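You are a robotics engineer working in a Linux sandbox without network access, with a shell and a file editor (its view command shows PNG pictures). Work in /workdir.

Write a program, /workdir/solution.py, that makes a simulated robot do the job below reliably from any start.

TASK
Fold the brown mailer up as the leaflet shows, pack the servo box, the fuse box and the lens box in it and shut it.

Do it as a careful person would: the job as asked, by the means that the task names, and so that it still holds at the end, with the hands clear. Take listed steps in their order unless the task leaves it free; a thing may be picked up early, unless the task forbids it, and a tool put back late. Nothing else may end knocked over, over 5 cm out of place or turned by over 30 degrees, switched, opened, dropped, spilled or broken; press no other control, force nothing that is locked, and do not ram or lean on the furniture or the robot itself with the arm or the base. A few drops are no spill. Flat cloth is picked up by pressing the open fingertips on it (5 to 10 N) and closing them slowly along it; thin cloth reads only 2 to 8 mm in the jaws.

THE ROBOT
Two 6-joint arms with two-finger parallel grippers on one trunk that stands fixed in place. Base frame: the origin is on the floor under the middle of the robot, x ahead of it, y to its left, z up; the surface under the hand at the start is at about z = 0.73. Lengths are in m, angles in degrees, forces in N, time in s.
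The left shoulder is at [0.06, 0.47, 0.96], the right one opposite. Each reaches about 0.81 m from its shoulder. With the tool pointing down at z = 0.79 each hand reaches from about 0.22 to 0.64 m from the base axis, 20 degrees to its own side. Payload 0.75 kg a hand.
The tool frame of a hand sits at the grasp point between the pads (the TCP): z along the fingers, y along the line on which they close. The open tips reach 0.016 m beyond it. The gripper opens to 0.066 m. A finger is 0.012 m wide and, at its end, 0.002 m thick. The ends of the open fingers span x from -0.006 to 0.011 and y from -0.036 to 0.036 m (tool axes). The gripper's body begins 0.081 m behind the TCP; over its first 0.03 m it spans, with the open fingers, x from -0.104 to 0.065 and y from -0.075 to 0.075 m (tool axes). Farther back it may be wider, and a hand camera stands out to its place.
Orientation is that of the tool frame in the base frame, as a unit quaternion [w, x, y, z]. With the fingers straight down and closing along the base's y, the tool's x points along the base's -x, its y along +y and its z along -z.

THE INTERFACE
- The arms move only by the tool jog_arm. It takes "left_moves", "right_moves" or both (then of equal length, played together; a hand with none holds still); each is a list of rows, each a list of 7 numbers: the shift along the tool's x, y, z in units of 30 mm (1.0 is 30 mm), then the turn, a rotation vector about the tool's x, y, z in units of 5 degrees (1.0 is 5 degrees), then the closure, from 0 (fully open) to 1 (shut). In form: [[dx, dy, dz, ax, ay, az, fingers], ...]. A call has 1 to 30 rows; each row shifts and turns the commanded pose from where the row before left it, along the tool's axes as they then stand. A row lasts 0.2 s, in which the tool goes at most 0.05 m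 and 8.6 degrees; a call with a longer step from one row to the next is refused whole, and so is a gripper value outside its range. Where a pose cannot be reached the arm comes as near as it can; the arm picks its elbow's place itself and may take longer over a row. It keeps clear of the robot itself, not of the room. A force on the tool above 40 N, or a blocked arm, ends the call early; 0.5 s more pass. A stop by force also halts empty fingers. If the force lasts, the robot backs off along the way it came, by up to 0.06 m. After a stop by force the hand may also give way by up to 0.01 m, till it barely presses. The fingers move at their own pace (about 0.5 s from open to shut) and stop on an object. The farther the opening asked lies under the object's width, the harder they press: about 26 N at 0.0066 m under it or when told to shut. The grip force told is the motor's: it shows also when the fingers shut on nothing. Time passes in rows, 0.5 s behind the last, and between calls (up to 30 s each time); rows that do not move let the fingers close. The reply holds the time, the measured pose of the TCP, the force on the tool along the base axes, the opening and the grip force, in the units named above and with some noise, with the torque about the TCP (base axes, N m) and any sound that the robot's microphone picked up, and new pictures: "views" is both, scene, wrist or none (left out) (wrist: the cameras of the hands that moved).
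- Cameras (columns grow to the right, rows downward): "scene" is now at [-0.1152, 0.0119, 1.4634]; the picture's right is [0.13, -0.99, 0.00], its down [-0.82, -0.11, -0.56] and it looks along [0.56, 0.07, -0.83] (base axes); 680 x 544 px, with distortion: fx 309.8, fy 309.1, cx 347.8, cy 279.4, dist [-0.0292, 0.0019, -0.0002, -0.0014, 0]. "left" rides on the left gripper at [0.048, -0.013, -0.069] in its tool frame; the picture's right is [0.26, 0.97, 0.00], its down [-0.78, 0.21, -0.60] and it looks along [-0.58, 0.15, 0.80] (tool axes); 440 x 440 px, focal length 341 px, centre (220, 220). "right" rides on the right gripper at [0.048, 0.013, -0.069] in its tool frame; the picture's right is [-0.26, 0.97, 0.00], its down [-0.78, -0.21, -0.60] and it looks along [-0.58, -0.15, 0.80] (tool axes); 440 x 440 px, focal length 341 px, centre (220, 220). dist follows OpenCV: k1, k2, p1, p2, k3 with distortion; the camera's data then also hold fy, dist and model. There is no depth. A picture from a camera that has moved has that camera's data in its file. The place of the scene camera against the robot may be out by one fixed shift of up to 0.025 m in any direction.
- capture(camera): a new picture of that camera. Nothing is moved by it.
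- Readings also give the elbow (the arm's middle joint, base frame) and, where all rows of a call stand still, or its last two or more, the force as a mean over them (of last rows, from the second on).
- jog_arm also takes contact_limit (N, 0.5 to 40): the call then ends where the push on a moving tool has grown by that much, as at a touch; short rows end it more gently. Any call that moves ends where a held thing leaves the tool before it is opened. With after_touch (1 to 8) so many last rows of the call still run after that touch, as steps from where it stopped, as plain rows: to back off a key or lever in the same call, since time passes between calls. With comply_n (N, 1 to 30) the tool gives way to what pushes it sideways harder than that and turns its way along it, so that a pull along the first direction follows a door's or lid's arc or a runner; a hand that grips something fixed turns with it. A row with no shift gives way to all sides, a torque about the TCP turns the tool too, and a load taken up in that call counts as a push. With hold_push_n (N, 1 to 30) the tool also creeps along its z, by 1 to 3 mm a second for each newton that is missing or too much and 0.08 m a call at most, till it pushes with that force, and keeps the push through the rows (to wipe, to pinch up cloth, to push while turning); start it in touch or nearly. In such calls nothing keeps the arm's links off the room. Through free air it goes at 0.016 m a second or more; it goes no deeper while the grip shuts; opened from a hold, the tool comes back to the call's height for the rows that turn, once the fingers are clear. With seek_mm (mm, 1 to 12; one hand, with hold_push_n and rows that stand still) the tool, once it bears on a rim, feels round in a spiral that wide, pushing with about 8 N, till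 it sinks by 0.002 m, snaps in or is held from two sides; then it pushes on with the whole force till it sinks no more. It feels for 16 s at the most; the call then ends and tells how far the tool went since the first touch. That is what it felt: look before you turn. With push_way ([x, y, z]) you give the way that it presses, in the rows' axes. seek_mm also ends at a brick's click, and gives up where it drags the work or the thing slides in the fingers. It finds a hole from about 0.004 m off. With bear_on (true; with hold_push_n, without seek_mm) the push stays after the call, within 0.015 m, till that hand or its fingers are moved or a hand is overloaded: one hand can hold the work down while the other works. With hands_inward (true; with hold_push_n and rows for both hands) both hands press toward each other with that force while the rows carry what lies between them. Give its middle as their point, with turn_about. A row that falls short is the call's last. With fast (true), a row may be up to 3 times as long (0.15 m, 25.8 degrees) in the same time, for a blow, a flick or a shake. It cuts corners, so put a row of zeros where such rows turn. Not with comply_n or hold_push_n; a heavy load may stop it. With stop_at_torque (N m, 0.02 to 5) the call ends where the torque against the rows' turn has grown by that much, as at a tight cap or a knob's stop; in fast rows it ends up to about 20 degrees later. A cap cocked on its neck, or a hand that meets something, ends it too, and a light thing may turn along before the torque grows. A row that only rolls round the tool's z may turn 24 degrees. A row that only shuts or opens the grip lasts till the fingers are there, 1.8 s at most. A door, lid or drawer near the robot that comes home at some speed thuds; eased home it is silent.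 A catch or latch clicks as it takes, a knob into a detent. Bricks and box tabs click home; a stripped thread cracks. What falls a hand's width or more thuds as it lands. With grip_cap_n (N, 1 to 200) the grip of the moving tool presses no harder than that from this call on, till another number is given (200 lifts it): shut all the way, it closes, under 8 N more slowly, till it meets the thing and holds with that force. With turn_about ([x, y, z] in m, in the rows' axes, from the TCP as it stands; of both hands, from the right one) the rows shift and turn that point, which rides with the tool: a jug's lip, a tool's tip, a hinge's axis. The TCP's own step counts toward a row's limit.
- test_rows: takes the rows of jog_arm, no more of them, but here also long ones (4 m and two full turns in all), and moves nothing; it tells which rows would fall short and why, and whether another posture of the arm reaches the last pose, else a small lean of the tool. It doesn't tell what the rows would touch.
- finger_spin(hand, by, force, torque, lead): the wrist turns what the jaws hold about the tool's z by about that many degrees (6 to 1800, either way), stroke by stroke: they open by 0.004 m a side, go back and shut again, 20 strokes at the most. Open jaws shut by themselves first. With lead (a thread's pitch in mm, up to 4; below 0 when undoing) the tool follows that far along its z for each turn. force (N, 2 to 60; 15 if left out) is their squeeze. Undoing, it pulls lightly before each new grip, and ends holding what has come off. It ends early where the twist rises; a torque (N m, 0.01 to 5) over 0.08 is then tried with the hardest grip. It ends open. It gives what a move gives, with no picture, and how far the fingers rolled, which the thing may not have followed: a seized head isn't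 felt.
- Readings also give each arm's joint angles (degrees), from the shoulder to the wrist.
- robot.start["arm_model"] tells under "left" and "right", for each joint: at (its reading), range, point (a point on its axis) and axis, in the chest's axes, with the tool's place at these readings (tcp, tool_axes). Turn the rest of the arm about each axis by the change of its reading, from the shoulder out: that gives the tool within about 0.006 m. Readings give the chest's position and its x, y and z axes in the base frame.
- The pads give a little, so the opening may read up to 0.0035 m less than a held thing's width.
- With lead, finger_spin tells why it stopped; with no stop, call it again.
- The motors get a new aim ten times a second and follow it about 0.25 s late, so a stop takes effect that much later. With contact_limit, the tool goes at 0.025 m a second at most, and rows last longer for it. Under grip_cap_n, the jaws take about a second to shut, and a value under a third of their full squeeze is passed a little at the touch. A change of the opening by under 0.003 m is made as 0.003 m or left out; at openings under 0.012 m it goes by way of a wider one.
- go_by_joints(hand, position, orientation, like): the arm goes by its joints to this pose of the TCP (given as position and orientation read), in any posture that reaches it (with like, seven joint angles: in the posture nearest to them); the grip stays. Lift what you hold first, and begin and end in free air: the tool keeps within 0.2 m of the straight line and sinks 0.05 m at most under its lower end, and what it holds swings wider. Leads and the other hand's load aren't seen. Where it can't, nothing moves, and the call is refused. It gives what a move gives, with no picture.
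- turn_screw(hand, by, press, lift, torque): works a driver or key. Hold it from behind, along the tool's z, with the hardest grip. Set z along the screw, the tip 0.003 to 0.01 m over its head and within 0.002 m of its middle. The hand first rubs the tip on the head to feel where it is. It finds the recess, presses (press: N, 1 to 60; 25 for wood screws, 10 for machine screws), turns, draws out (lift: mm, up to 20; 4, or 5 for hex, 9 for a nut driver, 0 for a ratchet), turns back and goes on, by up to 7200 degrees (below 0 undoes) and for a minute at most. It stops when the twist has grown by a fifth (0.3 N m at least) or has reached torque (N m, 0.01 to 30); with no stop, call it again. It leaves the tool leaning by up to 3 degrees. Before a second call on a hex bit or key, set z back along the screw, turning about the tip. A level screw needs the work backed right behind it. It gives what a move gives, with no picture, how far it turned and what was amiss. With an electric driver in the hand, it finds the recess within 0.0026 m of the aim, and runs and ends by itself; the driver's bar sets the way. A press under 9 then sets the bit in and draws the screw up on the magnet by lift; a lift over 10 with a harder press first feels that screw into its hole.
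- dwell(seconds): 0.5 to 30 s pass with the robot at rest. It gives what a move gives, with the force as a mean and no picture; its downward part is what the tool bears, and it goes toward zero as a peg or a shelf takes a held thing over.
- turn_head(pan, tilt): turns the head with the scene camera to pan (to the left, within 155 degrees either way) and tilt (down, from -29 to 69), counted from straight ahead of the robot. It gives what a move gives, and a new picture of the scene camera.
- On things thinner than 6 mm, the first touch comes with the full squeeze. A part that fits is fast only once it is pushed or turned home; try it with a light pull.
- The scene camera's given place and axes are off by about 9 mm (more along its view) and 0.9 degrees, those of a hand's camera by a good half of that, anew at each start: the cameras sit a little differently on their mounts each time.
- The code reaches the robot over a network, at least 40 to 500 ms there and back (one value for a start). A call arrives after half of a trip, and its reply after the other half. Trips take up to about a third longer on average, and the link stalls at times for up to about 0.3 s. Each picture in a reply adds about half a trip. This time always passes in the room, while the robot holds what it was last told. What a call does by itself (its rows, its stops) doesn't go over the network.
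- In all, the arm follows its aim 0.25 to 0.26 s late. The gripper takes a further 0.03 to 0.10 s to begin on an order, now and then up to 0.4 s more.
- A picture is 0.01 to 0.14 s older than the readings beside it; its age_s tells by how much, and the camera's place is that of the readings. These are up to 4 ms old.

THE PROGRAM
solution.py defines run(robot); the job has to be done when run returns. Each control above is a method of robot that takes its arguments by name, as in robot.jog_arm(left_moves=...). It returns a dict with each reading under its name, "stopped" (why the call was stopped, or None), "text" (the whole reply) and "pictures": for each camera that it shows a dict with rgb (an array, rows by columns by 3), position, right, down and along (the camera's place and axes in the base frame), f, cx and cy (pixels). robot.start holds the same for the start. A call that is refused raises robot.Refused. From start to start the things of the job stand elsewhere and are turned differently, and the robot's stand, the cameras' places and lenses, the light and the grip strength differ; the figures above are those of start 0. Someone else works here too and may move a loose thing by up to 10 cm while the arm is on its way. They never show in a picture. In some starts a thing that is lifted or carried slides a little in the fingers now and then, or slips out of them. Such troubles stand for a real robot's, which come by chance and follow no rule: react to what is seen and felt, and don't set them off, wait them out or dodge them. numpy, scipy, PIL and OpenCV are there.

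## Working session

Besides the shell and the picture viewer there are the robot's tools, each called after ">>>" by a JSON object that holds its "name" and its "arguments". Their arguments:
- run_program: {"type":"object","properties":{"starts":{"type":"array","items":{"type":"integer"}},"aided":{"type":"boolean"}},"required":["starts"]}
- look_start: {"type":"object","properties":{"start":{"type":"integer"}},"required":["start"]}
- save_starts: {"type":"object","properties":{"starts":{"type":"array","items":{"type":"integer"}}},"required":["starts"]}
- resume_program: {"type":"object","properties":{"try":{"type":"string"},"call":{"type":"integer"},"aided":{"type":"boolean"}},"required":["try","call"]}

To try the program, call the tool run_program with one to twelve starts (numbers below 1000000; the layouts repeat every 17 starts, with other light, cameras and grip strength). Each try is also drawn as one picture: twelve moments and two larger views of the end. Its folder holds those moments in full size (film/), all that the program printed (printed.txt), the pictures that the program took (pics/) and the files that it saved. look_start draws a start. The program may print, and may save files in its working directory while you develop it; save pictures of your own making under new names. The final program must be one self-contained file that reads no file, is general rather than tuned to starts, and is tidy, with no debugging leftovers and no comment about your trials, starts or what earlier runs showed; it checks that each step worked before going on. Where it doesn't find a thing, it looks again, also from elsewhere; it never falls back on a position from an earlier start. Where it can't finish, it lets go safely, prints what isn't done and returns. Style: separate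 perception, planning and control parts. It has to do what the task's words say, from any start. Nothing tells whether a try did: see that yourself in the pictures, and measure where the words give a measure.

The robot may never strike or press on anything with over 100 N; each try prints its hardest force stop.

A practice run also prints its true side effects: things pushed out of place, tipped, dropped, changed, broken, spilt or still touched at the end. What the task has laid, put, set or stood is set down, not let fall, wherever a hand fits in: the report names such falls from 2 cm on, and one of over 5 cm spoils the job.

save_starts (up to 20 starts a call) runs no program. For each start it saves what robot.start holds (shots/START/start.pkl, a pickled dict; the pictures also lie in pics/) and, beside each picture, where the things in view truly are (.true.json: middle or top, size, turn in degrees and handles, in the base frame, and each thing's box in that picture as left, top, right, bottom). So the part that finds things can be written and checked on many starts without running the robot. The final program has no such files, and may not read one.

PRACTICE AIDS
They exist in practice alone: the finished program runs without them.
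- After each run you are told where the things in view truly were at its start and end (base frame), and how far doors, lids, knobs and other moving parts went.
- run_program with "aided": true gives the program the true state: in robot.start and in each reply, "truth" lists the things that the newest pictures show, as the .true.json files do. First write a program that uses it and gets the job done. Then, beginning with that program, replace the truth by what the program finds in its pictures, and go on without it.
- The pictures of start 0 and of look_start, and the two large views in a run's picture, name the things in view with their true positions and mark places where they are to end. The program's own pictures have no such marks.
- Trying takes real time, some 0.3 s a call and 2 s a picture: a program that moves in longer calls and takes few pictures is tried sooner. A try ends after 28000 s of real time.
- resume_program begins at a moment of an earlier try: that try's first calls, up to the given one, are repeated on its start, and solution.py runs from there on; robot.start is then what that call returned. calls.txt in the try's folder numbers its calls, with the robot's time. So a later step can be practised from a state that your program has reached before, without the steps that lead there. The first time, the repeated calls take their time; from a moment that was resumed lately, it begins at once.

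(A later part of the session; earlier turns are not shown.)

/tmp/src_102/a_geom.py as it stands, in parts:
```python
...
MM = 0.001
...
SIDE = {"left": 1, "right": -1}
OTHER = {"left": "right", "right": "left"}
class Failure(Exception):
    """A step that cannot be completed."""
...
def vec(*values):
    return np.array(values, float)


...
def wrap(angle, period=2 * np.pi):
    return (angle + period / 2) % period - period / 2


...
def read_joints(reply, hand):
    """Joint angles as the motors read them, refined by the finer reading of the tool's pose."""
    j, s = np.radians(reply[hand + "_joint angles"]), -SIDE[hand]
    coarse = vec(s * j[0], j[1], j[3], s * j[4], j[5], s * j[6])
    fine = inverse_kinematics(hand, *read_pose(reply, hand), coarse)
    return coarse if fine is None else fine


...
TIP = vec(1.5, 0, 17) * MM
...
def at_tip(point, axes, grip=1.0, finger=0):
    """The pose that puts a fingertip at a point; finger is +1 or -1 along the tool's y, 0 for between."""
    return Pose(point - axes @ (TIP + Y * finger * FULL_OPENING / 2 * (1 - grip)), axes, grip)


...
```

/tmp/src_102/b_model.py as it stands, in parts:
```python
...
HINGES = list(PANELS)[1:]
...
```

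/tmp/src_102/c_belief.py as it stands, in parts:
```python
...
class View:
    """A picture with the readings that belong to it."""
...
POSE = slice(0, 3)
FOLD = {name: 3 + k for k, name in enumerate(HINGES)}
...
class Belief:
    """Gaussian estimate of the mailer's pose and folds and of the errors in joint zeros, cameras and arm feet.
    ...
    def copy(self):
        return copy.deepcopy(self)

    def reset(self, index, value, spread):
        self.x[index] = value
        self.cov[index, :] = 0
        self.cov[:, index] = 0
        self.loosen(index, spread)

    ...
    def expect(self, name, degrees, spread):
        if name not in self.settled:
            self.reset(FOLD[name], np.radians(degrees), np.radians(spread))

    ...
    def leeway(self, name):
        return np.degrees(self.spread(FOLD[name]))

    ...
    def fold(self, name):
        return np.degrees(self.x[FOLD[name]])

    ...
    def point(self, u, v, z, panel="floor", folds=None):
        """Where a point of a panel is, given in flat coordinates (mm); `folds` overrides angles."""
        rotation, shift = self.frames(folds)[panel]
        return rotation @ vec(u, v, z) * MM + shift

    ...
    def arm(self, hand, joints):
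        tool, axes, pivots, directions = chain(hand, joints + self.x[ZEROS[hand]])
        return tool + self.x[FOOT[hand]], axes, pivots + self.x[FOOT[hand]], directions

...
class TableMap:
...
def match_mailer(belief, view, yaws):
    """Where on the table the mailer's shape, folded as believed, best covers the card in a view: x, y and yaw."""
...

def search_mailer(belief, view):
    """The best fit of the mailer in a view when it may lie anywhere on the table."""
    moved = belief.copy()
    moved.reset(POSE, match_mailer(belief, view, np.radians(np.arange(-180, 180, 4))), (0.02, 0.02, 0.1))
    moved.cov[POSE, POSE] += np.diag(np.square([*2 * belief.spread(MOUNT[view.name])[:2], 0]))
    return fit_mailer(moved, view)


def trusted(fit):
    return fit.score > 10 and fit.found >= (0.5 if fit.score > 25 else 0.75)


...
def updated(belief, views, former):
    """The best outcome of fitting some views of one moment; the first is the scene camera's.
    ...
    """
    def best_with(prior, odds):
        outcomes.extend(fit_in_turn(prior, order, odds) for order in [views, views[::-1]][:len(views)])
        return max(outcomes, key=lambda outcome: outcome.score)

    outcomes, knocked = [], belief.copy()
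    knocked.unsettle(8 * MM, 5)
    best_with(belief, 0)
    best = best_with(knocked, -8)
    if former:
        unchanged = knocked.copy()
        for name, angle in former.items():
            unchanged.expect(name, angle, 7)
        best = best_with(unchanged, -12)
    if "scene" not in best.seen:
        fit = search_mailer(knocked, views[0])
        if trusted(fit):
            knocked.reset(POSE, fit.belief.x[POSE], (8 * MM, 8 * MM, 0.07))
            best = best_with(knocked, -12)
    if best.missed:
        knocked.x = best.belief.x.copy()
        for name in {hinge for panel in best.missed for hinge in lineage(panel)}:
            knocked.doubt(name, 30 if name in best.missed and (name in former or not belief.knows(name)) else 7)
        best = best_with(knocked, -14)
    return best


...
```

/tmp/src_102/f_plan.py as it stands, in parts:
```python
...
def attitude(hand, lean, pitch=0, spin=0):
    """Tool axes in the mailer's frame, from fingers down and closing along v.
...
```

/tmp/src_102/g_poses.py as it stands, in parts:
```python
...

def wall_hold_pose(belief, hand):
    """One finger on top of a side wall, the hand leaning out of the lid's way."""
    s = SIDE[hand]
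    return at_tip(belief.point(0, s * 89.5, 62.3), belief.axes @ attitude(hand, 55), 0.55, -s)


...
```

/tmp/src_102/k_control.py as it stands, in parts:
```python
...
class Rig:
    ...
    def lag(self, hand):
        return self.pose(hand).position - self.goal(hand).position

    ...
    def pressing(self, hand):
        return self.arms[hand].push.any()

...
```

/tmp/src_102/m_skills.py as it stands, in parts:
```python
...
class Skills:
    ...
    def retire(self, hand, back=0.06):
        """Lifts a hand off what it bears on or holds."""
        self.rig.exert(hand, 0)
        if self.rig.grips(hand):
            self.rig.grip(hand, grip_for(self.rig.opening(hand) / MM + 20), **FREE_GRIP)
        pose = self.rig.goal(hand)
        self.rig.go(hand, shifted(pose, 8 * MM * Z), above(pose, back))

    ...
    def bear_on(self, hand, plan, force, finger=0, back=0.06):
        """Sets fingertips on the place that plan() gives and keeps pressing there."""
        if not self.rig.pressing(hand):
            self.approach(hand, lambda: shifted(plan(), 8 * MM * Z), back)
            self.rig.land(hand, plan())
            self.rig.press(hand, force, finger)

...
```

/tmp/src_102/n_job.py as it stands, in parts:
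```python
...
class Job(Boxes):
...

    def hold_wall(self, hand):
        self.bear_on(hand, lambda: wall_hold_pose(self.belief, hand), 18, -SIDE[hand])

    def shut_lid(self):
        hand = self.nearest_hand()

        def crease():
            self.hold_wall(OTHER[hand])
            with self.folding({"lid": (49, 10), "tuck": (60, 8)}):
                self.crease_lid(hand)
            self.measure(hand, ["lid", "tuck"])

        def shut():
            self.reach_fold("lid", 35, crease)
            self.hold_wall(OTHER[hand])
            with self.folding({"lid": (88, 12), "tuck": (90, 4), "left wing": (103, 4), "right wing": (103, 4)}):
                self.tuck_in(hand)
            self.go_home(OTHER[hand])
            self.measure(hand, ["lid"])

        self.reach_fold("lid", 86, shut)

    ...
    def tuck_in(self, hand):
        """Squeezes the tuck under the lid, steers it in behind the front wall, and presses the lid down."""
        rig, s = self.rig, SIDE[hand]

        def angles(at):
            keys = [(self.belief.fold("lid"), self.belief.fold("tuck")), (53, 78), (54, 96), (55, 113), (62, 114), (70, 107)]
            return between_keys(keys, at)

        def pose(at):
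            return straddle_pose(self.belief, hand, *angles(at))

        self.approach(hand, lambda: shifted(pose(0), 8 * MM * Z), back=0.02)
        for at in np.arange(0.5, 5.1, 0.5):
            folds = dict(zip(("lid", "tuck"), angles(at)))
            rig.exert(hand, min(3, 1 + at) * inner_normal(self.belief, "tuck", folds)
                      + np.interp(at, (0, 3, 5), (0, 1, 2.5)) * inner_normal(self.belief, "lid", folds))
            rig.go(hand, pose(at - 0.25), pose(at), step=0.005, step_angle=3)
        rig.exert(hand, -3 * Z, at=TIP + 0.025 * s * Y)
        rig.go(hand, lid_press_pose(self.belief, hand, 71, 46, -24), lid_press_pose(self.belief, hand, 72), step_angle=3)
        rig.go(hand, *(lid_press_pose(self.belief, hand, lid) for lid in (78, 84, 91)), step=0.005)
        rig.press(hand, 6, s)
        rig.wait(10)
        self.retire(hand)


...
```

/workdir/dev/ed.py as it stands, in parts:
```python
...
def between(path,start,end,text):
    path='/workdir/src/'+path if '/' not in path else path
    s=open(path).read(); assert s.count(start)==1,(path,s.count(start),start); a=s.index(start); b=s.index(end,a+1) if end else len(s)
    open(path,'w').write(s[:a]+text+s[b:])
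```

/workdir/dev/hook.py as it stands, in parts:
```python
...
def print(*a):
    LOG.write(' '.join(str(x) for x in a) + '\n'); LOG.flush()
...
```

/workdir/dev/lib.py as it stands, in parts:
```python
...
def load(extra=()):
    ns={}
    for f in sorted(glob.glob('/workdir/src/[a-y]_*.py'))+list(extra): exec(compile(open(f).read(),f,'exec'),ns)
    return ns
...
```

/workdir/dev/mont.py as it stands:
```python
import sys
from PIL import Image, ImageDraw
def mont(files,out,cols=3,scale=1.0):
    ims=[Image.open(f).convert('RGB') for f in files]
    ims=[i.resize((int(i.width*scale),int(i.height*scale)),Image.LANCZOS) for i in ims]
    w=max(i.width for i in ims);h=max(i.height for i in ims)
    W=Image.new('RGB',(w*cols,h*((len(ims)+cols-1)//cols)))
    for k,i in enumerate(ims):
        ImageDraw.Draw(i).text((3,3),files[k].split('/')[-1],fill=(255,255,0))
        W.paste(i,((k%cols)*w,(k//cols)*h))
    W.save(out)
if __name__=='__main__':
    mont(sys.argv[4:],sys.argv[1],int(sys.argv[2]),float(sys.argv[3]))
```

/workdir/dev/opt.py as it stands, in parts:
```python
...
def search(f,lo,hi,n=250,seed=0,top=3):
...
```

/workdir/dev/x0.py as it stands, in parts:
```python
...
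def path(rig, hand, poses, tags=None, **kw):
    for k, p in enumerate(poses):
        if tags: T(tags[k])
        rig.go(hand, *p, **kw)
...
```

View /tmp/a.png

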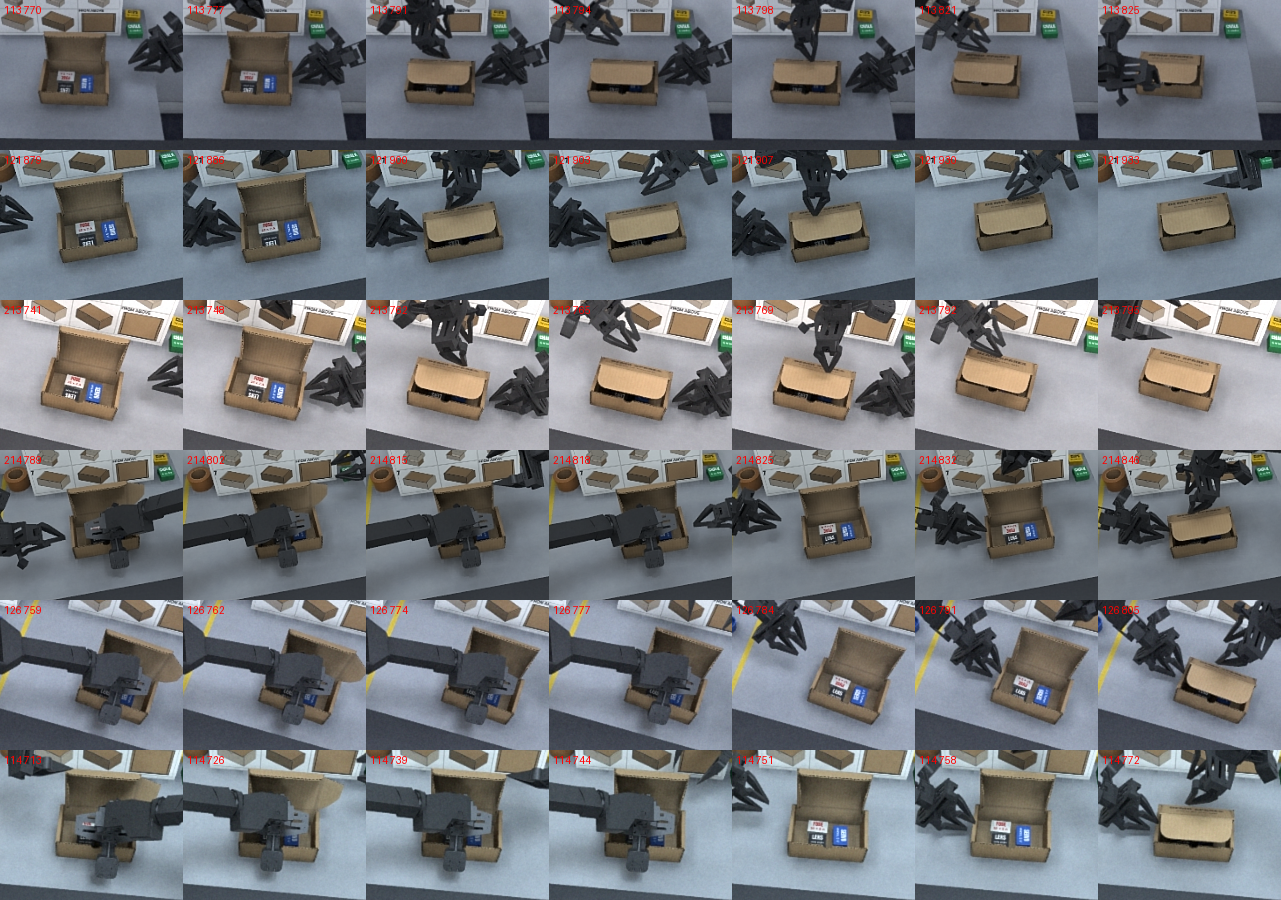

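```bash
cd /workdir; cat > /tmp/holds2.py <<'X'
import re,sys,glob,pickle
src=''.join(open(f).read() for f in sorted(glob.glob('/workdir/src/[a-y]_*.py'))); exec(src)
for d in sum((sorted(glob.glob(f'runs/{r}*')) for r in sys.argv[1:]),[]):
    try: L=pickle.load(open(d+'/log.pkl','rb'))
    except FileNotFoundError: continue
    hand=None; out=[]; last=None
    for i,e in enumerate(L):
        if e['tag'].startswith('hold_wall/bear_on/press') and e['arms']:
            hand=list(e['arms'])[0]; b=Belief(); b.x=e['x']; 
            if not L[i+1]['tag'].startswith('hold_wall/bear_on/press'): out.append('| '+hand[0]); last=None
            else: continue
        if hand and 'go_home' in e['tag']: hand=None
        if hand and hand+'_position' in e['reply']:
            r=e['reply']; t,a=b.arm(hand,read_joints(r,hand))[:2]; s=SIDE[hand]
            tip=t+a@(TIP-s*Y*r[hand+'_gripper_width']/2); p=(tip-b.origin)@b.axes*1000*(1,s,1)
            if last is None or np.abs(p-last).max()>1.5:
                out.append(f"{e['tag'].split('/')[-1][:7]}:{p[0]:.0f},{p[1]:.0f},{p[2]:.0f}"); last=p
    if out: print(d[5:8],d[14:].ljust(2),' '.join(out))
X
OMP_NUM_THREADS=1 python3 /tmp/holds2.py 10 | cut -c1-220
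```

```text
100 19 | l press:0,88,59
100 20 | r press:2,89,60 approac:4,90,60
100 22 | r press:0,88,61
100 25 | r press:0,90,60 tuck_in:2,91,60
100 26 | r press:-0,88,60 tuck_in:1,89,61
100 30 | l press:-0,88,60
100 32 | r press:1,90,60
101 17 | r press:3,89,61 tuck_in:4,91,61
101 21 | r press:-1,90,61
101 23 | r press:-1,88,60 tuck_in:1,88,60
101 24 | l press:2,91,59 wait:4,93,58 travel:-6,110,22 | l press:1,89,60
101 27 | l press:1,90,60 tuck_in:2,91,60
101 28 | r press:3,89,61 tuck_in:4,91,61
101 29 | l press:0,89,61 travel:2,90,61 tuck_in:5,94,59
101 31 | r press:1,89,61 travel:2,91,61
101 33 | l press:2,91,61 crease_:3,92,59 approac:-7,107,28 tuck_in:-8,108,27 retire:-9,108,25 | l press:1,90,61 tuck_in:1,92,59
101 35 | l press:2,90,59 tuck_in:4,90,59
101 37 | r press:2,89,60 tuck_in:4,90,60
102 28 | r press:1,88,61
102 32 | r press:-0,90,60 tuck_in:1,92,60
102 34 | r press:3,86,60
102 36 | l press:1,88,59 tuck_in:3,88,59
102 38 | r press:-1,88,60
102 39 | r press:2,88,61
102 40 | r press:1,88,61 tuck_in:2,88,61
102 41 | l press:-6,110,28 travel:-6,111,27 crease_:-7,112,25 crease_:-8,113,24 | l press:2,91,60 wait:3,93,59
102 42 | r press:-0,87,60
102 43 | r press:2,88,60 travel:4,90,61
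102 44 | l press:2,88,61 travel:4,89,61
102 47 | l press:2,88,60 wait:3,88,60
```

```bash
cd /workdir; cat > /tmp/reloc.py <<'X'
"""reloc.py run tagpattern every: shifts the belief before logged looks and sees whether the mailer is found again"""
import re,sys,glob,pickle,os,time
from PIL import Image
SRC=os.environ.get('SRC','/workdir/src')
exec(''.join(open(f).read() for f in sorted(glob.glob(SRC+'/[a-y]_*.py'))))
rng=np.random.default_rng(int(os.environ.get('SEED',0)))
for d in sorted(glob.glob(f'/workdir/runs/{sys.argv[1]}*')):
    L=pickle.load(open(d+'/log.pkl','rb'))
    caps=[e for e in L if e['name']=='capture']
    pics=sorted((int(os.path.basename(p).split('_')[0]),p) for p in glob.glob(d+'/pics/*.png'))
    pics=[p for n,p in pics][-len(caps):]
    def view(k):
        e=caps[k]; r=dict(e['reply']); c=list(r['pictures'])[0]; assert c in pics[k]
        r['pictures']={c:dict(r['pictures'][c],rgb=np.array(Image.open(pics[k]).convert('RGB')))}; return View(c,r)
    ks=[k for k,e in enumerate(caps[:-1]) if 'scene' in e['reply']['pictures'] and caps[k+1]['n']==e['n']+1 and re.search(sys.argv[2],e['tag']) and 'look' not in '']
    for k in ks[::int(sys.argv[3])]:
        e=caps[k]; after=next((f for f in L if f['n']>e['n']+1),None)
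        if after is None: continue
        b=Belief(); b.x=e['x'].copy(); b.cov=e['cov'].copy(); b.jitter=1.6*b.jitter
        b.settled={n for n in HINGES if b.leeway(n)<1.2 and b.fold(n)>80}
        former={'lid':50,'tuck':60} if b.fold('lid')>80 and b.leeway('lid')>8 else {}
        views=[view(k),view(k+1)]
        for rep in range(int(os.environ.get('REP',1))):
            c=b.copy(); a=rng.uniform(0,6.28); off=vec(*(rng.uniform(0.04,0.12)*vec(np.cos(a),np.sin(a))),np.radians(rng.uniform(-35,35)))
            c.x[POSE]+=off; t=time.process_time()
            o=updated(c,views,former); err=o.belief.x[POSE]-after['x'][POSE]; err[2]=wrap(err[2])
            ok=np.hypot(*err[:2])<0.006 and abs(err[2])<0.05
            print(d[-11:],e['n'],e['tag'][-34:].ljust(34),'ok  ' if ok else 'LOST' if not o.seen else 'FALSE',np.round(err*(1000,1000,57.3)),sorted(o.seen),f"lid {o.belief.fold('lid'):.0f}/{np.degrees(after['x'][FOLD['lid']]):.0f} {time.process_time()-t:.0f}s",flush=True)
X
export OMP_NUM_THREADS=1; (REP=4 timeout 500 python3 /tmp/reloc.py 102_start41 'shut/measure|shut_lid/shut/m' 1 > /tmp/r1.txt 2>&1 &  timeout 500 python3 /tmp/reloc.py 102_start41 'approach|measure' 4 > /tmp/r2.txt 2>&1; wait); cat /tmp/r1.txt /tmp/r2.txt | cut -c1-150
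```

```text
102_start41 838 shut/measure/look                  FALSE [  5.   0. 180.] ['scene'] lid 88/55 8s
102_start41 838 shut/measure/look                  FALSE [  4.  -0. 180.] ['scene'] lid 88/55 7s
102_start41 838 shut/measure/look                  FALSE [  5.   0. 180.] ['scene'] lid 88/55 7s
102_start41 838 shut/measure/look                  FALSE [  5.  -0. 180.] ['scene'] lid 88/55 6s
102_start41 841 shut/measure/look                  ok   [ 0. -1. -0.] ['right', 'scene'] lid 55/55 7s
102_start41 841 shut/measure/look                  ok   [ 0. -0. -0.] ['right', 'scene'] lid 55/55 10s
102_start41 841 shut/measure/look                  ok   [ 0. -0. -0.] ['right', 'scene'] lid 55/55 10s
102_start41 841 shut/measure/look                  ok   [ 0. -0. -0.] ['right', 'scene'] lid 55/55 11s
102_start41 875 shut/measure/look                  ok   [ 0. -0. -0.] ['right', 'scene'] lid 92/92 6s
102_start41 875 shut/measure/look                  ok   [ 0. -0. -0.] ['right', 'scene'] lid 92/92 5s
102_start41 875 shut/measure/look                  FALSE [  -0.    0. -180.] ['right', 'scene'] lid 90/92 4s
102_start41 875 shut/measure/look                  FALSE [  -0.    0. -180.] ['right', 'scene'] lid 90/92 4s
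102_start41 878 shut/measure/look                  FALSE [   3.    3. -180.] ['scene'] lid 89/92 5s
102_start41 878 shut/measure/look                  ok   [-1.  2.  1.] ['right', 'scene'] lid 51/92 8s
102_start41 878 shut/measure/look                  ok   [-1.  2.  1.] ['right', 'scene'] lid 51/92 8s
102_start41 878 shut/measure/look                  ok   [-1.  2.  0.] ['right', 'scene'] lid 52/92 6s
102_start41 73 bear_on/approach/look              ok   [ 1. -0.  0.] ['left', 'scene'] lid -0/-0 2s
102_start41 133 bear_on/approach/look              ok   [ 0. -0.  0.] ['left', 'scene'] lid -0/-0 1s
102_start41 198 nip/approach/look                  ok   [-1.  1.  0.] ['right', 'scene'] lid -0/-0 2s
102_start41 232 nip/approach/look                  ok   [ 0.  0. -0.] ['right', 'scene'] lid -0/-0 1s
102_start41 271 by_the_wing/measure/look           ok   [ 0. -3.  0.] ['right', 'scene'] lid -2/-2 6s
102_start41 292 by_the_tuck/measure/look           ok   [-2. -1.  1.] ['right', 'scene'] lid 3/1 4s
102_start41 336 nip/approach/look                  ok   [-0.  2. -0.] ['right', 'scene'] lid 1/0 2s
102_start41 366 curl_front/approach/look           ok   [ 0.  3. -0.] ['right', 'scene'] lid 2/1 2s
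102_start41 397 turn_ear/measure/look              ok   [-0.  0. -0.] ['right', 'scene'] lid 1/1 5s
102_start41 416 turn_ear/measure/look              ok   [0. 0. 0.] ['right', 'scene'] lid 1/1 3s
102_start41 441 turn_ear/measure/look              ok   [ 0.  1. -0.] ['left', 'scene'] lid 0/1 4s
102_start41 459 bear_on/approach/look              FALSE [ -2. -52.  -0.] ['scene'] lid 8/2 3s
102_start41 503 stand_walls/measure/look           ok   [-0. -0. -0.] ['right', 'scene'] lid -1/-0 2s
102_start41 585 lift_wall/measure/look             ok   [ 1. -1. -0.] ['left', 'scene'] lid 0/-1 8s
102_start41 708 bend/measure/look                  ok   [-0. -0.  0.] ['left', 'scene'] lid 1/0 5s
102_start41 741 bend_wing/approach/look            ok   [-1. -2.  0.] ['right', 'scene'] lid 1/0 1s
102_start41 775 bend/measure/look                  ok   [ 0.  0. -0.] ['right', 'scene'] lid 3/3 9s
102_start41 808 crease/measure/look                ok   [ 1. -0. -0.] ['right', 'scene'] lid 49/49 7s
102_start41 841 shut/measure/look                  FALSE [  0.   0. 180.] ['right', 'scene'] lid 88/55 6s
102_start41 878 shut/measure/look                  ok   [-1.  2.  1.] ['right', 'scene'] lid 51/92 8s
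```

```bash
cd /workdir; dev/E <<'X'
sub('c_belief.py','''def search_mailer(belief, view):
    """The best fit of the mailer in a view when it may lie anywhere on the table."""
    moved = belief.copy()
    moved.reset(POSE, match_mailer(belief, view, np.radians(np.arange(-180, 180, 4))), (0.02, 0.02, 0.1))
''','''def search_mailer(belief, view, turned=180):
    """The best fit of the mailer in a view when it may lie anywhere on the table, turned by up to so many degrees."""
    moved = belief.copy()
    moved.reset(POSE, match_mailer(belief, view, belief.x[2] + np.radians(np.arange(-turned, turned, 4))), (0.02, 0.02, 0.1))
''')
between('c_belief.py','    best = best_with(knocked, -8)\n','    if best.missed:\n','''    best, priors = best_with(knocked, -8), [knocked]
    if former:
        priors.append(knocked.copy())
        for name, angle in former.items():
            priors[1].expect(name, angle, 7)
        best = best_with(priors[1], -12)
    if "scene" not in best.seen:
        for prior, odds in zip(priors, (-12, -16)):
            fit = search_mailer(prior, views[0], 60)
            if trusted(fit):
                prior.reset(POSE, fit.belief.x[POSE], (8 * MM, 8 * MM, 0.07))
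                best = best_with(prior, odds)
''')
X
sed -n '/^def updated/,/^FINGER_EDGES/p' src/c_belief.py
```

```text
def updated(belief, views, former):
    """The best outcome of fitting some views of one moment; the first is the scene camera's.

    The views are tried from the belief as it is, as it would be after a knock, and with the `former` angles of folds
    that were just worked on. Where that leaves something unexplained, they are also tried with the mailer anywhere
    on the table and with the missed panels folded otherwise.
    """
    def best_with(prior, odds):
        outcomes.extend(fit_in_turn(prior, order, odds) for order in [views, views[::-1]][:len(views)])
        return max(outcomes, key=lambda outcome: outcome.score)

    outcomes, knocked = [], belief.copy()
    knocked.unsettle(8 * MM, 5)
    best_with(belief, 0)
    best, priors = best_with(knocked, -8), [knocked]
    if former:
        priors.append(knocked.copy())
        for name, angle in former.items():
            priors[1].expect(name, angle, 7)
        best = best_with(priors[1], -12)
    if "scene" not in best.seen:
        for prior, odds in zip(priors, (-12, -16)):
            fit = search_mailer(prior, views[0], 60)
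            if trusted(fit):
                prior.reset(POSE, fit.belief.x[POSE], (8 * MM, 8 * MM, 0.07))
                best = best_with(prior, odds)
    if best.missed:
        knocked.x = best.belief.x.copy()
        for name in {hinge for panel in best.missed for hinge in lineage(panel)}:
            knocked.doubt(name, 30 if name in best.missed and (name in former or not belief.knows(name)) else 7)
        best = best_with(knocked, -14)
    return best


FINGER_EDGES = MM * np.array([np.linspace(a, b, 9)[2:-2] for a, b in (  # the outline of a fingertip as its camera sees it
```

```bash
cd /workdir; dev/E <<'X'
sub('g_poses.py','''def wall_hold_pose(belief, hand):
    """One finger on top of a side wall, the hand leaning out of the lid's way."""
    s = SIDE[hand]
    return at_tip(belief.point(0, s * 89.5, 62.3), belief.axes @ attitude(hand, 55), 0.55, -s)
''','''def wall_hold_pose(belief, hand, v):
    """One finger on top of a side wall, the hand leaning out of the lid's way."""
    s = SIDE[hand]
    return at_tip(belief.point(0, s * v, 62.3), belief.axes @ attitude(hand, 55), 0.55, -s)
''')
between('n_job.py','    def hold_wall(self, hand):','    def shut_lid(self):','''    def holds_down(self, hand):
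        return self.rig.lag(hand)[2] > -9 * MM

    def hold_wall(self, hand):
        """Sets a finger afresh on a side wall, from which it creeps off in time; after a miss it aims farther in."""
        for v in (88.3, 86.3, 84.3):
            if self.rig.pressing(hand):
                self.retire(hand)
            self.bear_on(hand, lambda: wall_hold_pose(self.belief, hand, v), 18, -SIDE[hand])
            if self.holds_down(hand):
                return
        raise Failure("the finger does not stay on the side wall")

''')
sub('n_job.py','''        for at in np.arange(0.5, 5.1, 0.5):
            folds''','''        for at in np.arange(0.5, 5.1, 0.5):
            if not self.holds_down(OTHER[hand]):
                raise Failure("the finger has slipped off the side wall")
            folds''')
X
export OMP_NUM_THREADS=1; (REP=4 timeout 550 python3 /tmp/reloc.py 102_start41 'shut/measure|shut_lid/shut/m' 1 > /tmp/r1.txt 2>&1 &  SEED=3 timeout 550 python3 /tmp/reloc.py 101_start33 'shut/|crease|hold_wall' 1 > /tmp/r2.txt 2>&1; wait); cat /tmp/r1.txt /tmp/r2.txt | cut -c1-150
```

```text
102_start41 838 shut/measure/look                  ok   [ 0. -0.  0.] ['right', 'scene'] lid 55/55 7s
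102_start41 838 shut/measure/look                  ok   [ 0. -0.  0.] ['right', 'scene'] lid 55/55 6s
102_start41 838 shut/measure/look                  ok   [ 0. -0.  0.] ['right', 'scene'] lid 55/55 6s
102_start41 838 shut/measure/look                  ok   [ 0. -0.  0.] ['right', 'scene'] lid 55/55 6s
102_start41 841 shut/measure/look                  ok   [ 0. -1. -0.] ['right', 'scene'] lid 55/55 8s
102_start41 841 shut/measure/look                  ok   [ 0. -0. -0.] ['right', 'scene'] lid 55/55 12s
102_start41 841 shut/measure/look                  ok   [ 0. -0. -0.] ['right', 'scene'] lid 55/55 11s
102_start41 841 shut/measure/look                  ok   [ 0. -0. -0.] ['right', 'scene'] lid 55/55 12s
102_start41 875 shut/measure/look                  ok   [ 0. -0. -0.] ['right', 'scene'] lid 92/92 7s
102_start41 875 shut/measure/look                  ok   [ 0. -0. -0.] ['right', 'scene'] lid 92/92 5s
102_start41 875 shut/measure/look                  ok   [ 0. -0. -0.] ['right', 'scene'] lid 92/92 7s
102_start41 875 shut/measure/look                  ok   [ 0. -0. -0.] ['right', 'scene'] lid 92/92 6s
102_start41 878 shut/measure/look                  ok   [-1.  2.  1.] ['right', 'scene'] lid 52/92 14s
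102_start41 878 shut/measure/look                  ok   [-1.  2.  1.] ['right', 'scene'] lid 52/92 10s
102_start41 878 shut/measure/look                  ok   [-1.  2.  1.] ['right', 'scene'] lid 52/92 10s
102_start41 878 shut/measure/look                  ok   [-1.  2.  0.] ['right', 'scene'] lid 52/92 6s
101_start33 747 crease_lid/approach/look           ok   [ 1. -0. -0.] ['right', 'scene'] lid 1/0 1s
101_start33 761 crease/measure/look                ok   [-1. -0.  0.] ['right', 'scene'] lid 51/51 4s
101_start33 764 crease/measure/look                ok   [0. 0. 0.] ['right', 'scene'] lid 51/51 5s
101_start33 791 shut/measure/look                  FALSE [-7.  1. -0.] ['right', 'scene'] lid 55/91 6s
101_start33 794 shut/measure/look                  ok   [ 1.  0. -0.] ['right', 'scene'] lid 54/55 7s
101_start33 827 shut/measure/look                  ok   [ 0. -1. -0.] ['right', 'scene'] lid 73/92 3s
101_start33 830 shut/measure/look                  ok   [ 2.  0. -0.] ['right', 'scene'] lid 91/92 8s
```

```bash
cd /workdir; ls; ls runs | tail -30; diff -r src /tmp/src_102 | head -150
```

```text
__pycache__
dev
pics
runs
shots
solution.py
src
src_old
start0
102_start40
102_start41
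102_start42
102_start43
102_start44
102_start47
103_start113
103_start114
103_start115
103_start116
103_start117
103_start118
103_start119
103_start120
103_start121
103_start122
103_start123
103_start124
104_start125
104_start126
104_start127
104_start128
104_start129
104_start206
104_start211
104_start213
104_start214
104_start216
104_start217
104_start220
diff -r src/c_belief.py /tmp/src_102/c_belief.py
398,399c398,399
< def search_mailer(belief, view, turned=180):
<     """The best fit of the mailer in a view when it may lie anywhere on the table, turned by up to so many degrees."""
---
> def search_mailer(belief, view):
>     """The best fit of the mailer in a view when it may lie anywhere on the table."""
401c401
<     moved.reset(POSE, match_mailer(belief, view, belief.x[2] + np.radians(np.arange(-turned, turned, 4))), (0.02, 0.02, 0.1))
---
>     moved.reset(POSE, match_mailer(belief, view, np.radians(np.arange(-180, 180, 4))), (0.02, 0.02, 0.1))
438c438
<     best, priors = best_with(knocked, -8), [knocked]
---
>     best = best_with(knocked, -8)
440c440
<         priors.append(knocked.copy())
---
>         unchanged = knocked.copy()
442,443c442,443
<             priors[1].expect(name, angle, 7)
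<         best = best_with(priors[1], -12)
---
>             unchanged.expect(name, angle, 7)
>         best = best_with(unchanged, -12)
445,449c445,448
<         for prior, odds in zip(priors, (-12, -16)):
<             fit = search_mailer(prior, views[0], 60)
<             if trusted(fit):
<                 prior.reset(POSE, fit.belief.x[POSE], (8 * MM, 8 * MM, 0.07))
<                 best = best_with(prior, odds)
---
>         fit = search_mailer(knocked, views[0])
>         if trusted(fit):
>             knocked.reset(POSE, fit.belief.x[POSE], (8 * MM, 8 * MM, 0.07))
>             best = best_with(knocked, -12)
diff -r src/g_poses.py /tmp/src_102/g_poses.py
234c234
< def wall_hold_pose(belief, hand, v):
---
> def wall_hold_pose(belief, hand):
237c237
<     return at_tip(belief.point(0, s * v, 62.3), belief.axes @ attitude(hand, 55), 0.55, -s)
---
>     return at_tip(belief.point(0, s * 89.5, 62.3), belief.axes @ attitude(hand, 55), 0.55, -s)
diff -r src/n_job.py /tmp/src_102/n_job.py
494,496d493
<     def holds_down(self, hand):
<         return self.rig.lag(hand)[2] > -9 * MM
< 
498,505c495
<         """Sets a finger afresh on a side wall, from which it creeps off in time; after a miss it aims farther in."""
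<         for v in (88.3, 86.3, 84.3):
<             if self.rig.pressing(hand):
<                 self.retire(hand)
<             self.bear_on(hand, lambda: wall_hold_pose(self.belief, hand, v), 18, -SIDE[hand])
<             if self.holds_down(hand):
<                 return
<         raise Failure("the finger does not stay on the side wall")
---
>         self.bear_on(hand, lambda: wall_hold_pose(self.belief, hand), 18, -SIDE[hand])
561,562d550
<             if not self.holds_down(OTHER[hand]):
<                 raise Failure("the finger has slipped off the side wall")
```

```bash
cd /workdir; cat /tmp/mont.py; cat dev/mk.py; wc -l src/*.py; cmp solution.py /tmp/final_v1.py && echo same
```

```text
import sys,glob,os,re
from PIL import Image,ImageDraw
runs=sorted(glob.glob(f'/workdir/runs/{sys.argv[1]}_start*'))
W=320
a=Image.new('RGB',(4*W,((len(runs)+3)//4)*W)); b=Image.new('RGB',(4*W,((len(runs)+3)//4)*240))
for i,r in enumerate(runs):
    ps=sorted((int(os.path.basename(p).split('_')[0]),os.path.basename(p).split('_')[1][:-4],p) for p in glob.glob(r+'/pics/*.png'))
    scene={n for n,c,p in ps if c=='scene'}
    lone=[p for n,c,p in ps if c!='scene' and n-1 not in scene and n-2 not in scene]
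    im=Image.open(lone[-1]).convert('RGB').resize((W,W)); ImageDraw.Draw(im).text((4,4),os.path.basename(r),fill='yellow'); a.paste(im,(i%4*W,i//4*W))
    f=sorted(glob.glob(r+'/film/*.png'))[-1]; im=Image.open(f).convert('RGB'); w,h=im.size
    im=im.crop((int(w*.25),int(h*.3),int(w*.75),int(h*.3)+int(w*.375))).resize((W,240)); ImageDraw.Draw(im).text((4,4),os.path.basename(r),fill='red'); b.paste(im,(i%4*W,i//4*240))
a.save('/tmp/packed.png'); b.save('/tmp/ends.png')
#!/usr/bin/env python3
"""mk.py [UPTO [run call]...] [NAME=value...] | final: src (+ hook) -> solution.py"""
import sys,glob,zlib,base64,pickle,py_compile
src=''.join(open(f).read() for f in sorted(glob.glob('/workdir/src/[a-y]_*.py')))
if sys.argv[1:2]==['final']:
    open('/workdir/solution.py','w').write(src); py_compile.compile('/workdir/solution.py',doraise=True); sys.exit()
opts=[a for a in sys.argv[1:] if '=' in a]; args=[a for a in sys.argv[1:] if '=' not in a]
states={}; upto=int(args[0]) if args else 99
for run,n in zip(args[1::2],args[2::2]):
    d=sorted(glob.glob('/workdir/runs/'+run+'*'))[0]; raw=open(f'{d}/state_{n}.pkl','rb').read(); s=pickle.loads(raw)
    t=s.get('time') or next(e for e in pickle.load(open(d+'/log.pkl','rb')) if e['n']==int(n))['reply']['time']
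    states[float(t)]=base64.b64encode(zlib.compress(raw)).decode(); print('resume',d.split('/')[-1],'call',s['calls'],'t',t)
open('/workdir/solution.py','w').write(src+f'\nSTATES={states!r}\nUPTO={upto}\n'+open('/workdir/dev/hook.py').read()+'\n'.join(opts)+'\n')
py_compile.compile('/workdir/solution.py',doraise=True)
   171 src/a_geom.py
   119 src/b_model.py
   491 src/c_belief.py
    86 src/d_table.py
   236 src/f_plan.py
   268 src/g_poses.py
   192 src/h_layout.py
   207 src/k_control.py
   387 src/m_skills.py
   586 src/n_job.py
  2743 total
same
```

```bash
cd /workdir; python3 /tmp/mont.py 104; sed -n 440,586p src/n_job.py
```

```text
    def bend_flaps(self):
        def bend(hand, hinge, rest, move):
            def act():
                self.leave_inside(hand)
                self.hold_inside(OTHER[hand])
                with self.folding({hinge: (rest, 15), "lid": (self.belief.fold("lid"), 3)}):
                    move(hand)
                self.measure(hand, [hinge, "lid"])

            self.reach_fold(hinge, 0.82 * rest, act)

        bend(self.helper, "tuck", 60, self.bend_tuck)
        for hand in (self.helper, self.lead):
            bend(hand, hand + " wing", 103, self.bend_wing)
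        self.go_home(self.lead)
        self.leave_inside(self.helper)

    def bend_tuck(self, hand):
        rig = self.rig

        def pose(angle, grip=1.0):
            return tuck_hold_pose(self.belief, hand, angle, grip)

        self.approach(hand, lambda: pose(self.belief.fold("tuck"), 0.6))
        rig.grip(hand, 1.0, hold=4, grip_cap_n=14)
        rig.go(hand, *map(pose, np.linspace(self.belief.fold("tuck"), 105, 13)), step_angle=5)
        rig.wait(6)
        rig.go(hand, *map(pose, np.linspace(105, 68, 5)), step_angle=5)
        rig.grip(hand, 0.7, **FREE_GRIP)
        rig.back_out(hand, 0.07)

    def bend_wing(self, hand):
        """Folds a wing right over and pinches it to the lid, so that it springs back no farther than square."""
        rig, wing = self.rig, hand + " wing"

        def pose(angle):
            return wing_pose(self.belief, hand, angle)

        def normal(angle):
            return inner_normal(self.belief, wing, {wing: angle})

        self.approach(hand, lambda: shifted(pose(self.belief.fold(wing)), -0.01 * normal(self.belief.fold(wing))), 0.04)
        angles = [self.belief.fold(wing)] + [a for a in (30, 60, 90, 115, 140) if a > self.belief.fold(wing) + 5]
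        for first, last in zip(angles, angles[1:]):
            force = 3 * normal(last - 10) * ((0.3, 1, 0) if last > 120 else 1)
            rig.exert(hand, force, at=TIP + 0.025 * SIDE[hand] * Y)
            rig.go(hand, *map(pose, np.linspace(first, last, 5)[1:]), step=0.006)
        rig.exert(hand, 0)
        rig.go(hand, pose(160), pose(175)._replace(grip=1.0), hold=4, grip_cap_n=9)
        rig.wait(10)
        rig.go(hand, *map(pose, (160, 140, 120, 100, 80)), step=0.008, **FREE_GRIP)
        rig.back_out(hand, 0.04)

    def holds_down(self, hand):
        return self.rig.lag(hand)[2] > -9 * MM

    def hold_wall(self, hand):
        """Sets a finger afresh on a side wall, from which it creeps off in time; after a miss it aims farther in."""
        for v in (88.3, 86.3, 84.3):
            if self.rig.pressing(hand):
                self.retire(hand)
            self.bear_on(hand, lambda: wall_hold_pose(self.belief, hand, v), 18, -SIDE[hand])
            if self.holds_down(hand):
                return
        raise Failure("the finger does not stay on the side wall")

    def shut_lid(self):
        hand = self.nearest_hand()

        def crease():
            self.hold_wall(OTHER[hand])
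            with self.folding({"lid": (49, 10), "tuck": (60, 8)}):
                self.crease_lid(hand)
            self.measure(hand, ["lid", "tuck"])

        def shut():
            self.reach_fold("lid", 35, crease)
            self.hold_wall(OTHER[hand])
            with self.folding({"lid": (88, 12), "tuck": (90, 4), "left wing": (103, 4), "right wing": (103, 4)}):
                self.tuck_in(hand)
            self.go_home(OTHER[hand])
            self.measure(hand, ["lid"])

        self.reach_fold("lid", 86, shut)

    def crease_lid(self, hand):
        """Draws the lid forward by the root of its tuck and holds it there till its crease has set."""
        rig = self.rig

        def pose(lid, tuck):
            return crease_pose(self.belief, hand, lid, tuck)

        def short_of_tuck():
            return shifted(pose(self.belief.fold("lid"), self.belief.fold("tuck")), -8 * MM * inner_normal(self.belief, "tuck", {}))

        self.approach(hand, short_of_tuck, back=0.02)
        rig.go(hand, pose(self.belief.fold("lid"), self.belief.fold("tuck")), step=0.004)
        angles = [self.belief.fold("lid")] + [a for a in (12, 25, 40, 55, 68, 78) if a > self.belief.fold("lid") + 3]
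        for first, last in zip(angles, angles[1:]):
            along, _, across = self.belief.frames({"lid": last})["lid"][0].T
            rig.exert(hand, 2.7 * across - 4 * along)
            rig.go(hand, pose((first + last) / 2, 72), pose(last, 72), step=0.008)
        rig.wait(10)
        rig.exert(hand, 0)
        rig.go(hand, pose(65, 65), pose(52, 60), pose(40, 55), step=0.008)
        self.retire(hand, 0.02)

    def tuck_in(self, hand):
        """Squeezes the tuck under the lid, steers it in behind the front wall, and presses the lid down."""
        rig, s = self.rig, SIDE[hand]

        def angles(at):
            keys = [(self.belief.fold("lid"), self.belief.fold("tuck")), (53, 78), (54, 96), (55, 113), (62, 114), (70, 107)]
            return between_keys(keys, at)

        def pose(at):
            return straddle_pose(self.belief, hand, *angles(at))

        self.approach(hand, lambda: shifted(pose(0), 8 * MM * Z), back=0.02)
        for at in np.arange(0.5, 5.1, 0.5):
            if not self.holds_down(OTHER[hand]):
                raise Failure("the finger has slipped off the side wall")
            folds = dict(zip(("lid", "tuck"), angles(at)))
            rig.exert(hand, min(3, 1 + at) * inner_normal(self.belief, "tuck", folds)
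                      + np.interp(at, (0, 3, 5), (0, 1, 2.5)) * inner_normal(self.belief, "lid", folds))
            rig.go(hand, pose(at - 0.25), pose(at), step=0.005, step_angle=3)
        rig.exert(hand, -3 * Z, at=TIP + 0.025 * s * Y)
        rig.go(hand, lid_press_pose(self.belief, hand, 71, 46, -24), lid_press_pose(self.belief, hand, 72), step_angle=3)
        rig.go(hand, *(lid_press_pose(self.belief, hand, lid) for lid in (78, 84, 91)), step=0.005)
        rig.press(hand, 6, s)
        rig.wait(10)
        self.retire(hand)


def run(robot):
    job = Job(robot)
    steps = job.steps()
    try:
        while steps:
            steps[0][1]()
            steps.pop(0)
        print("The mailer is folded, packed and shut.")
    except Failure as failure:
        print(f"Stopped: {failure}. Not done: {'; '.join(name for name, _ in steps)}.")
    with contextlib.suppress(Failure):
        job.let_go()
```

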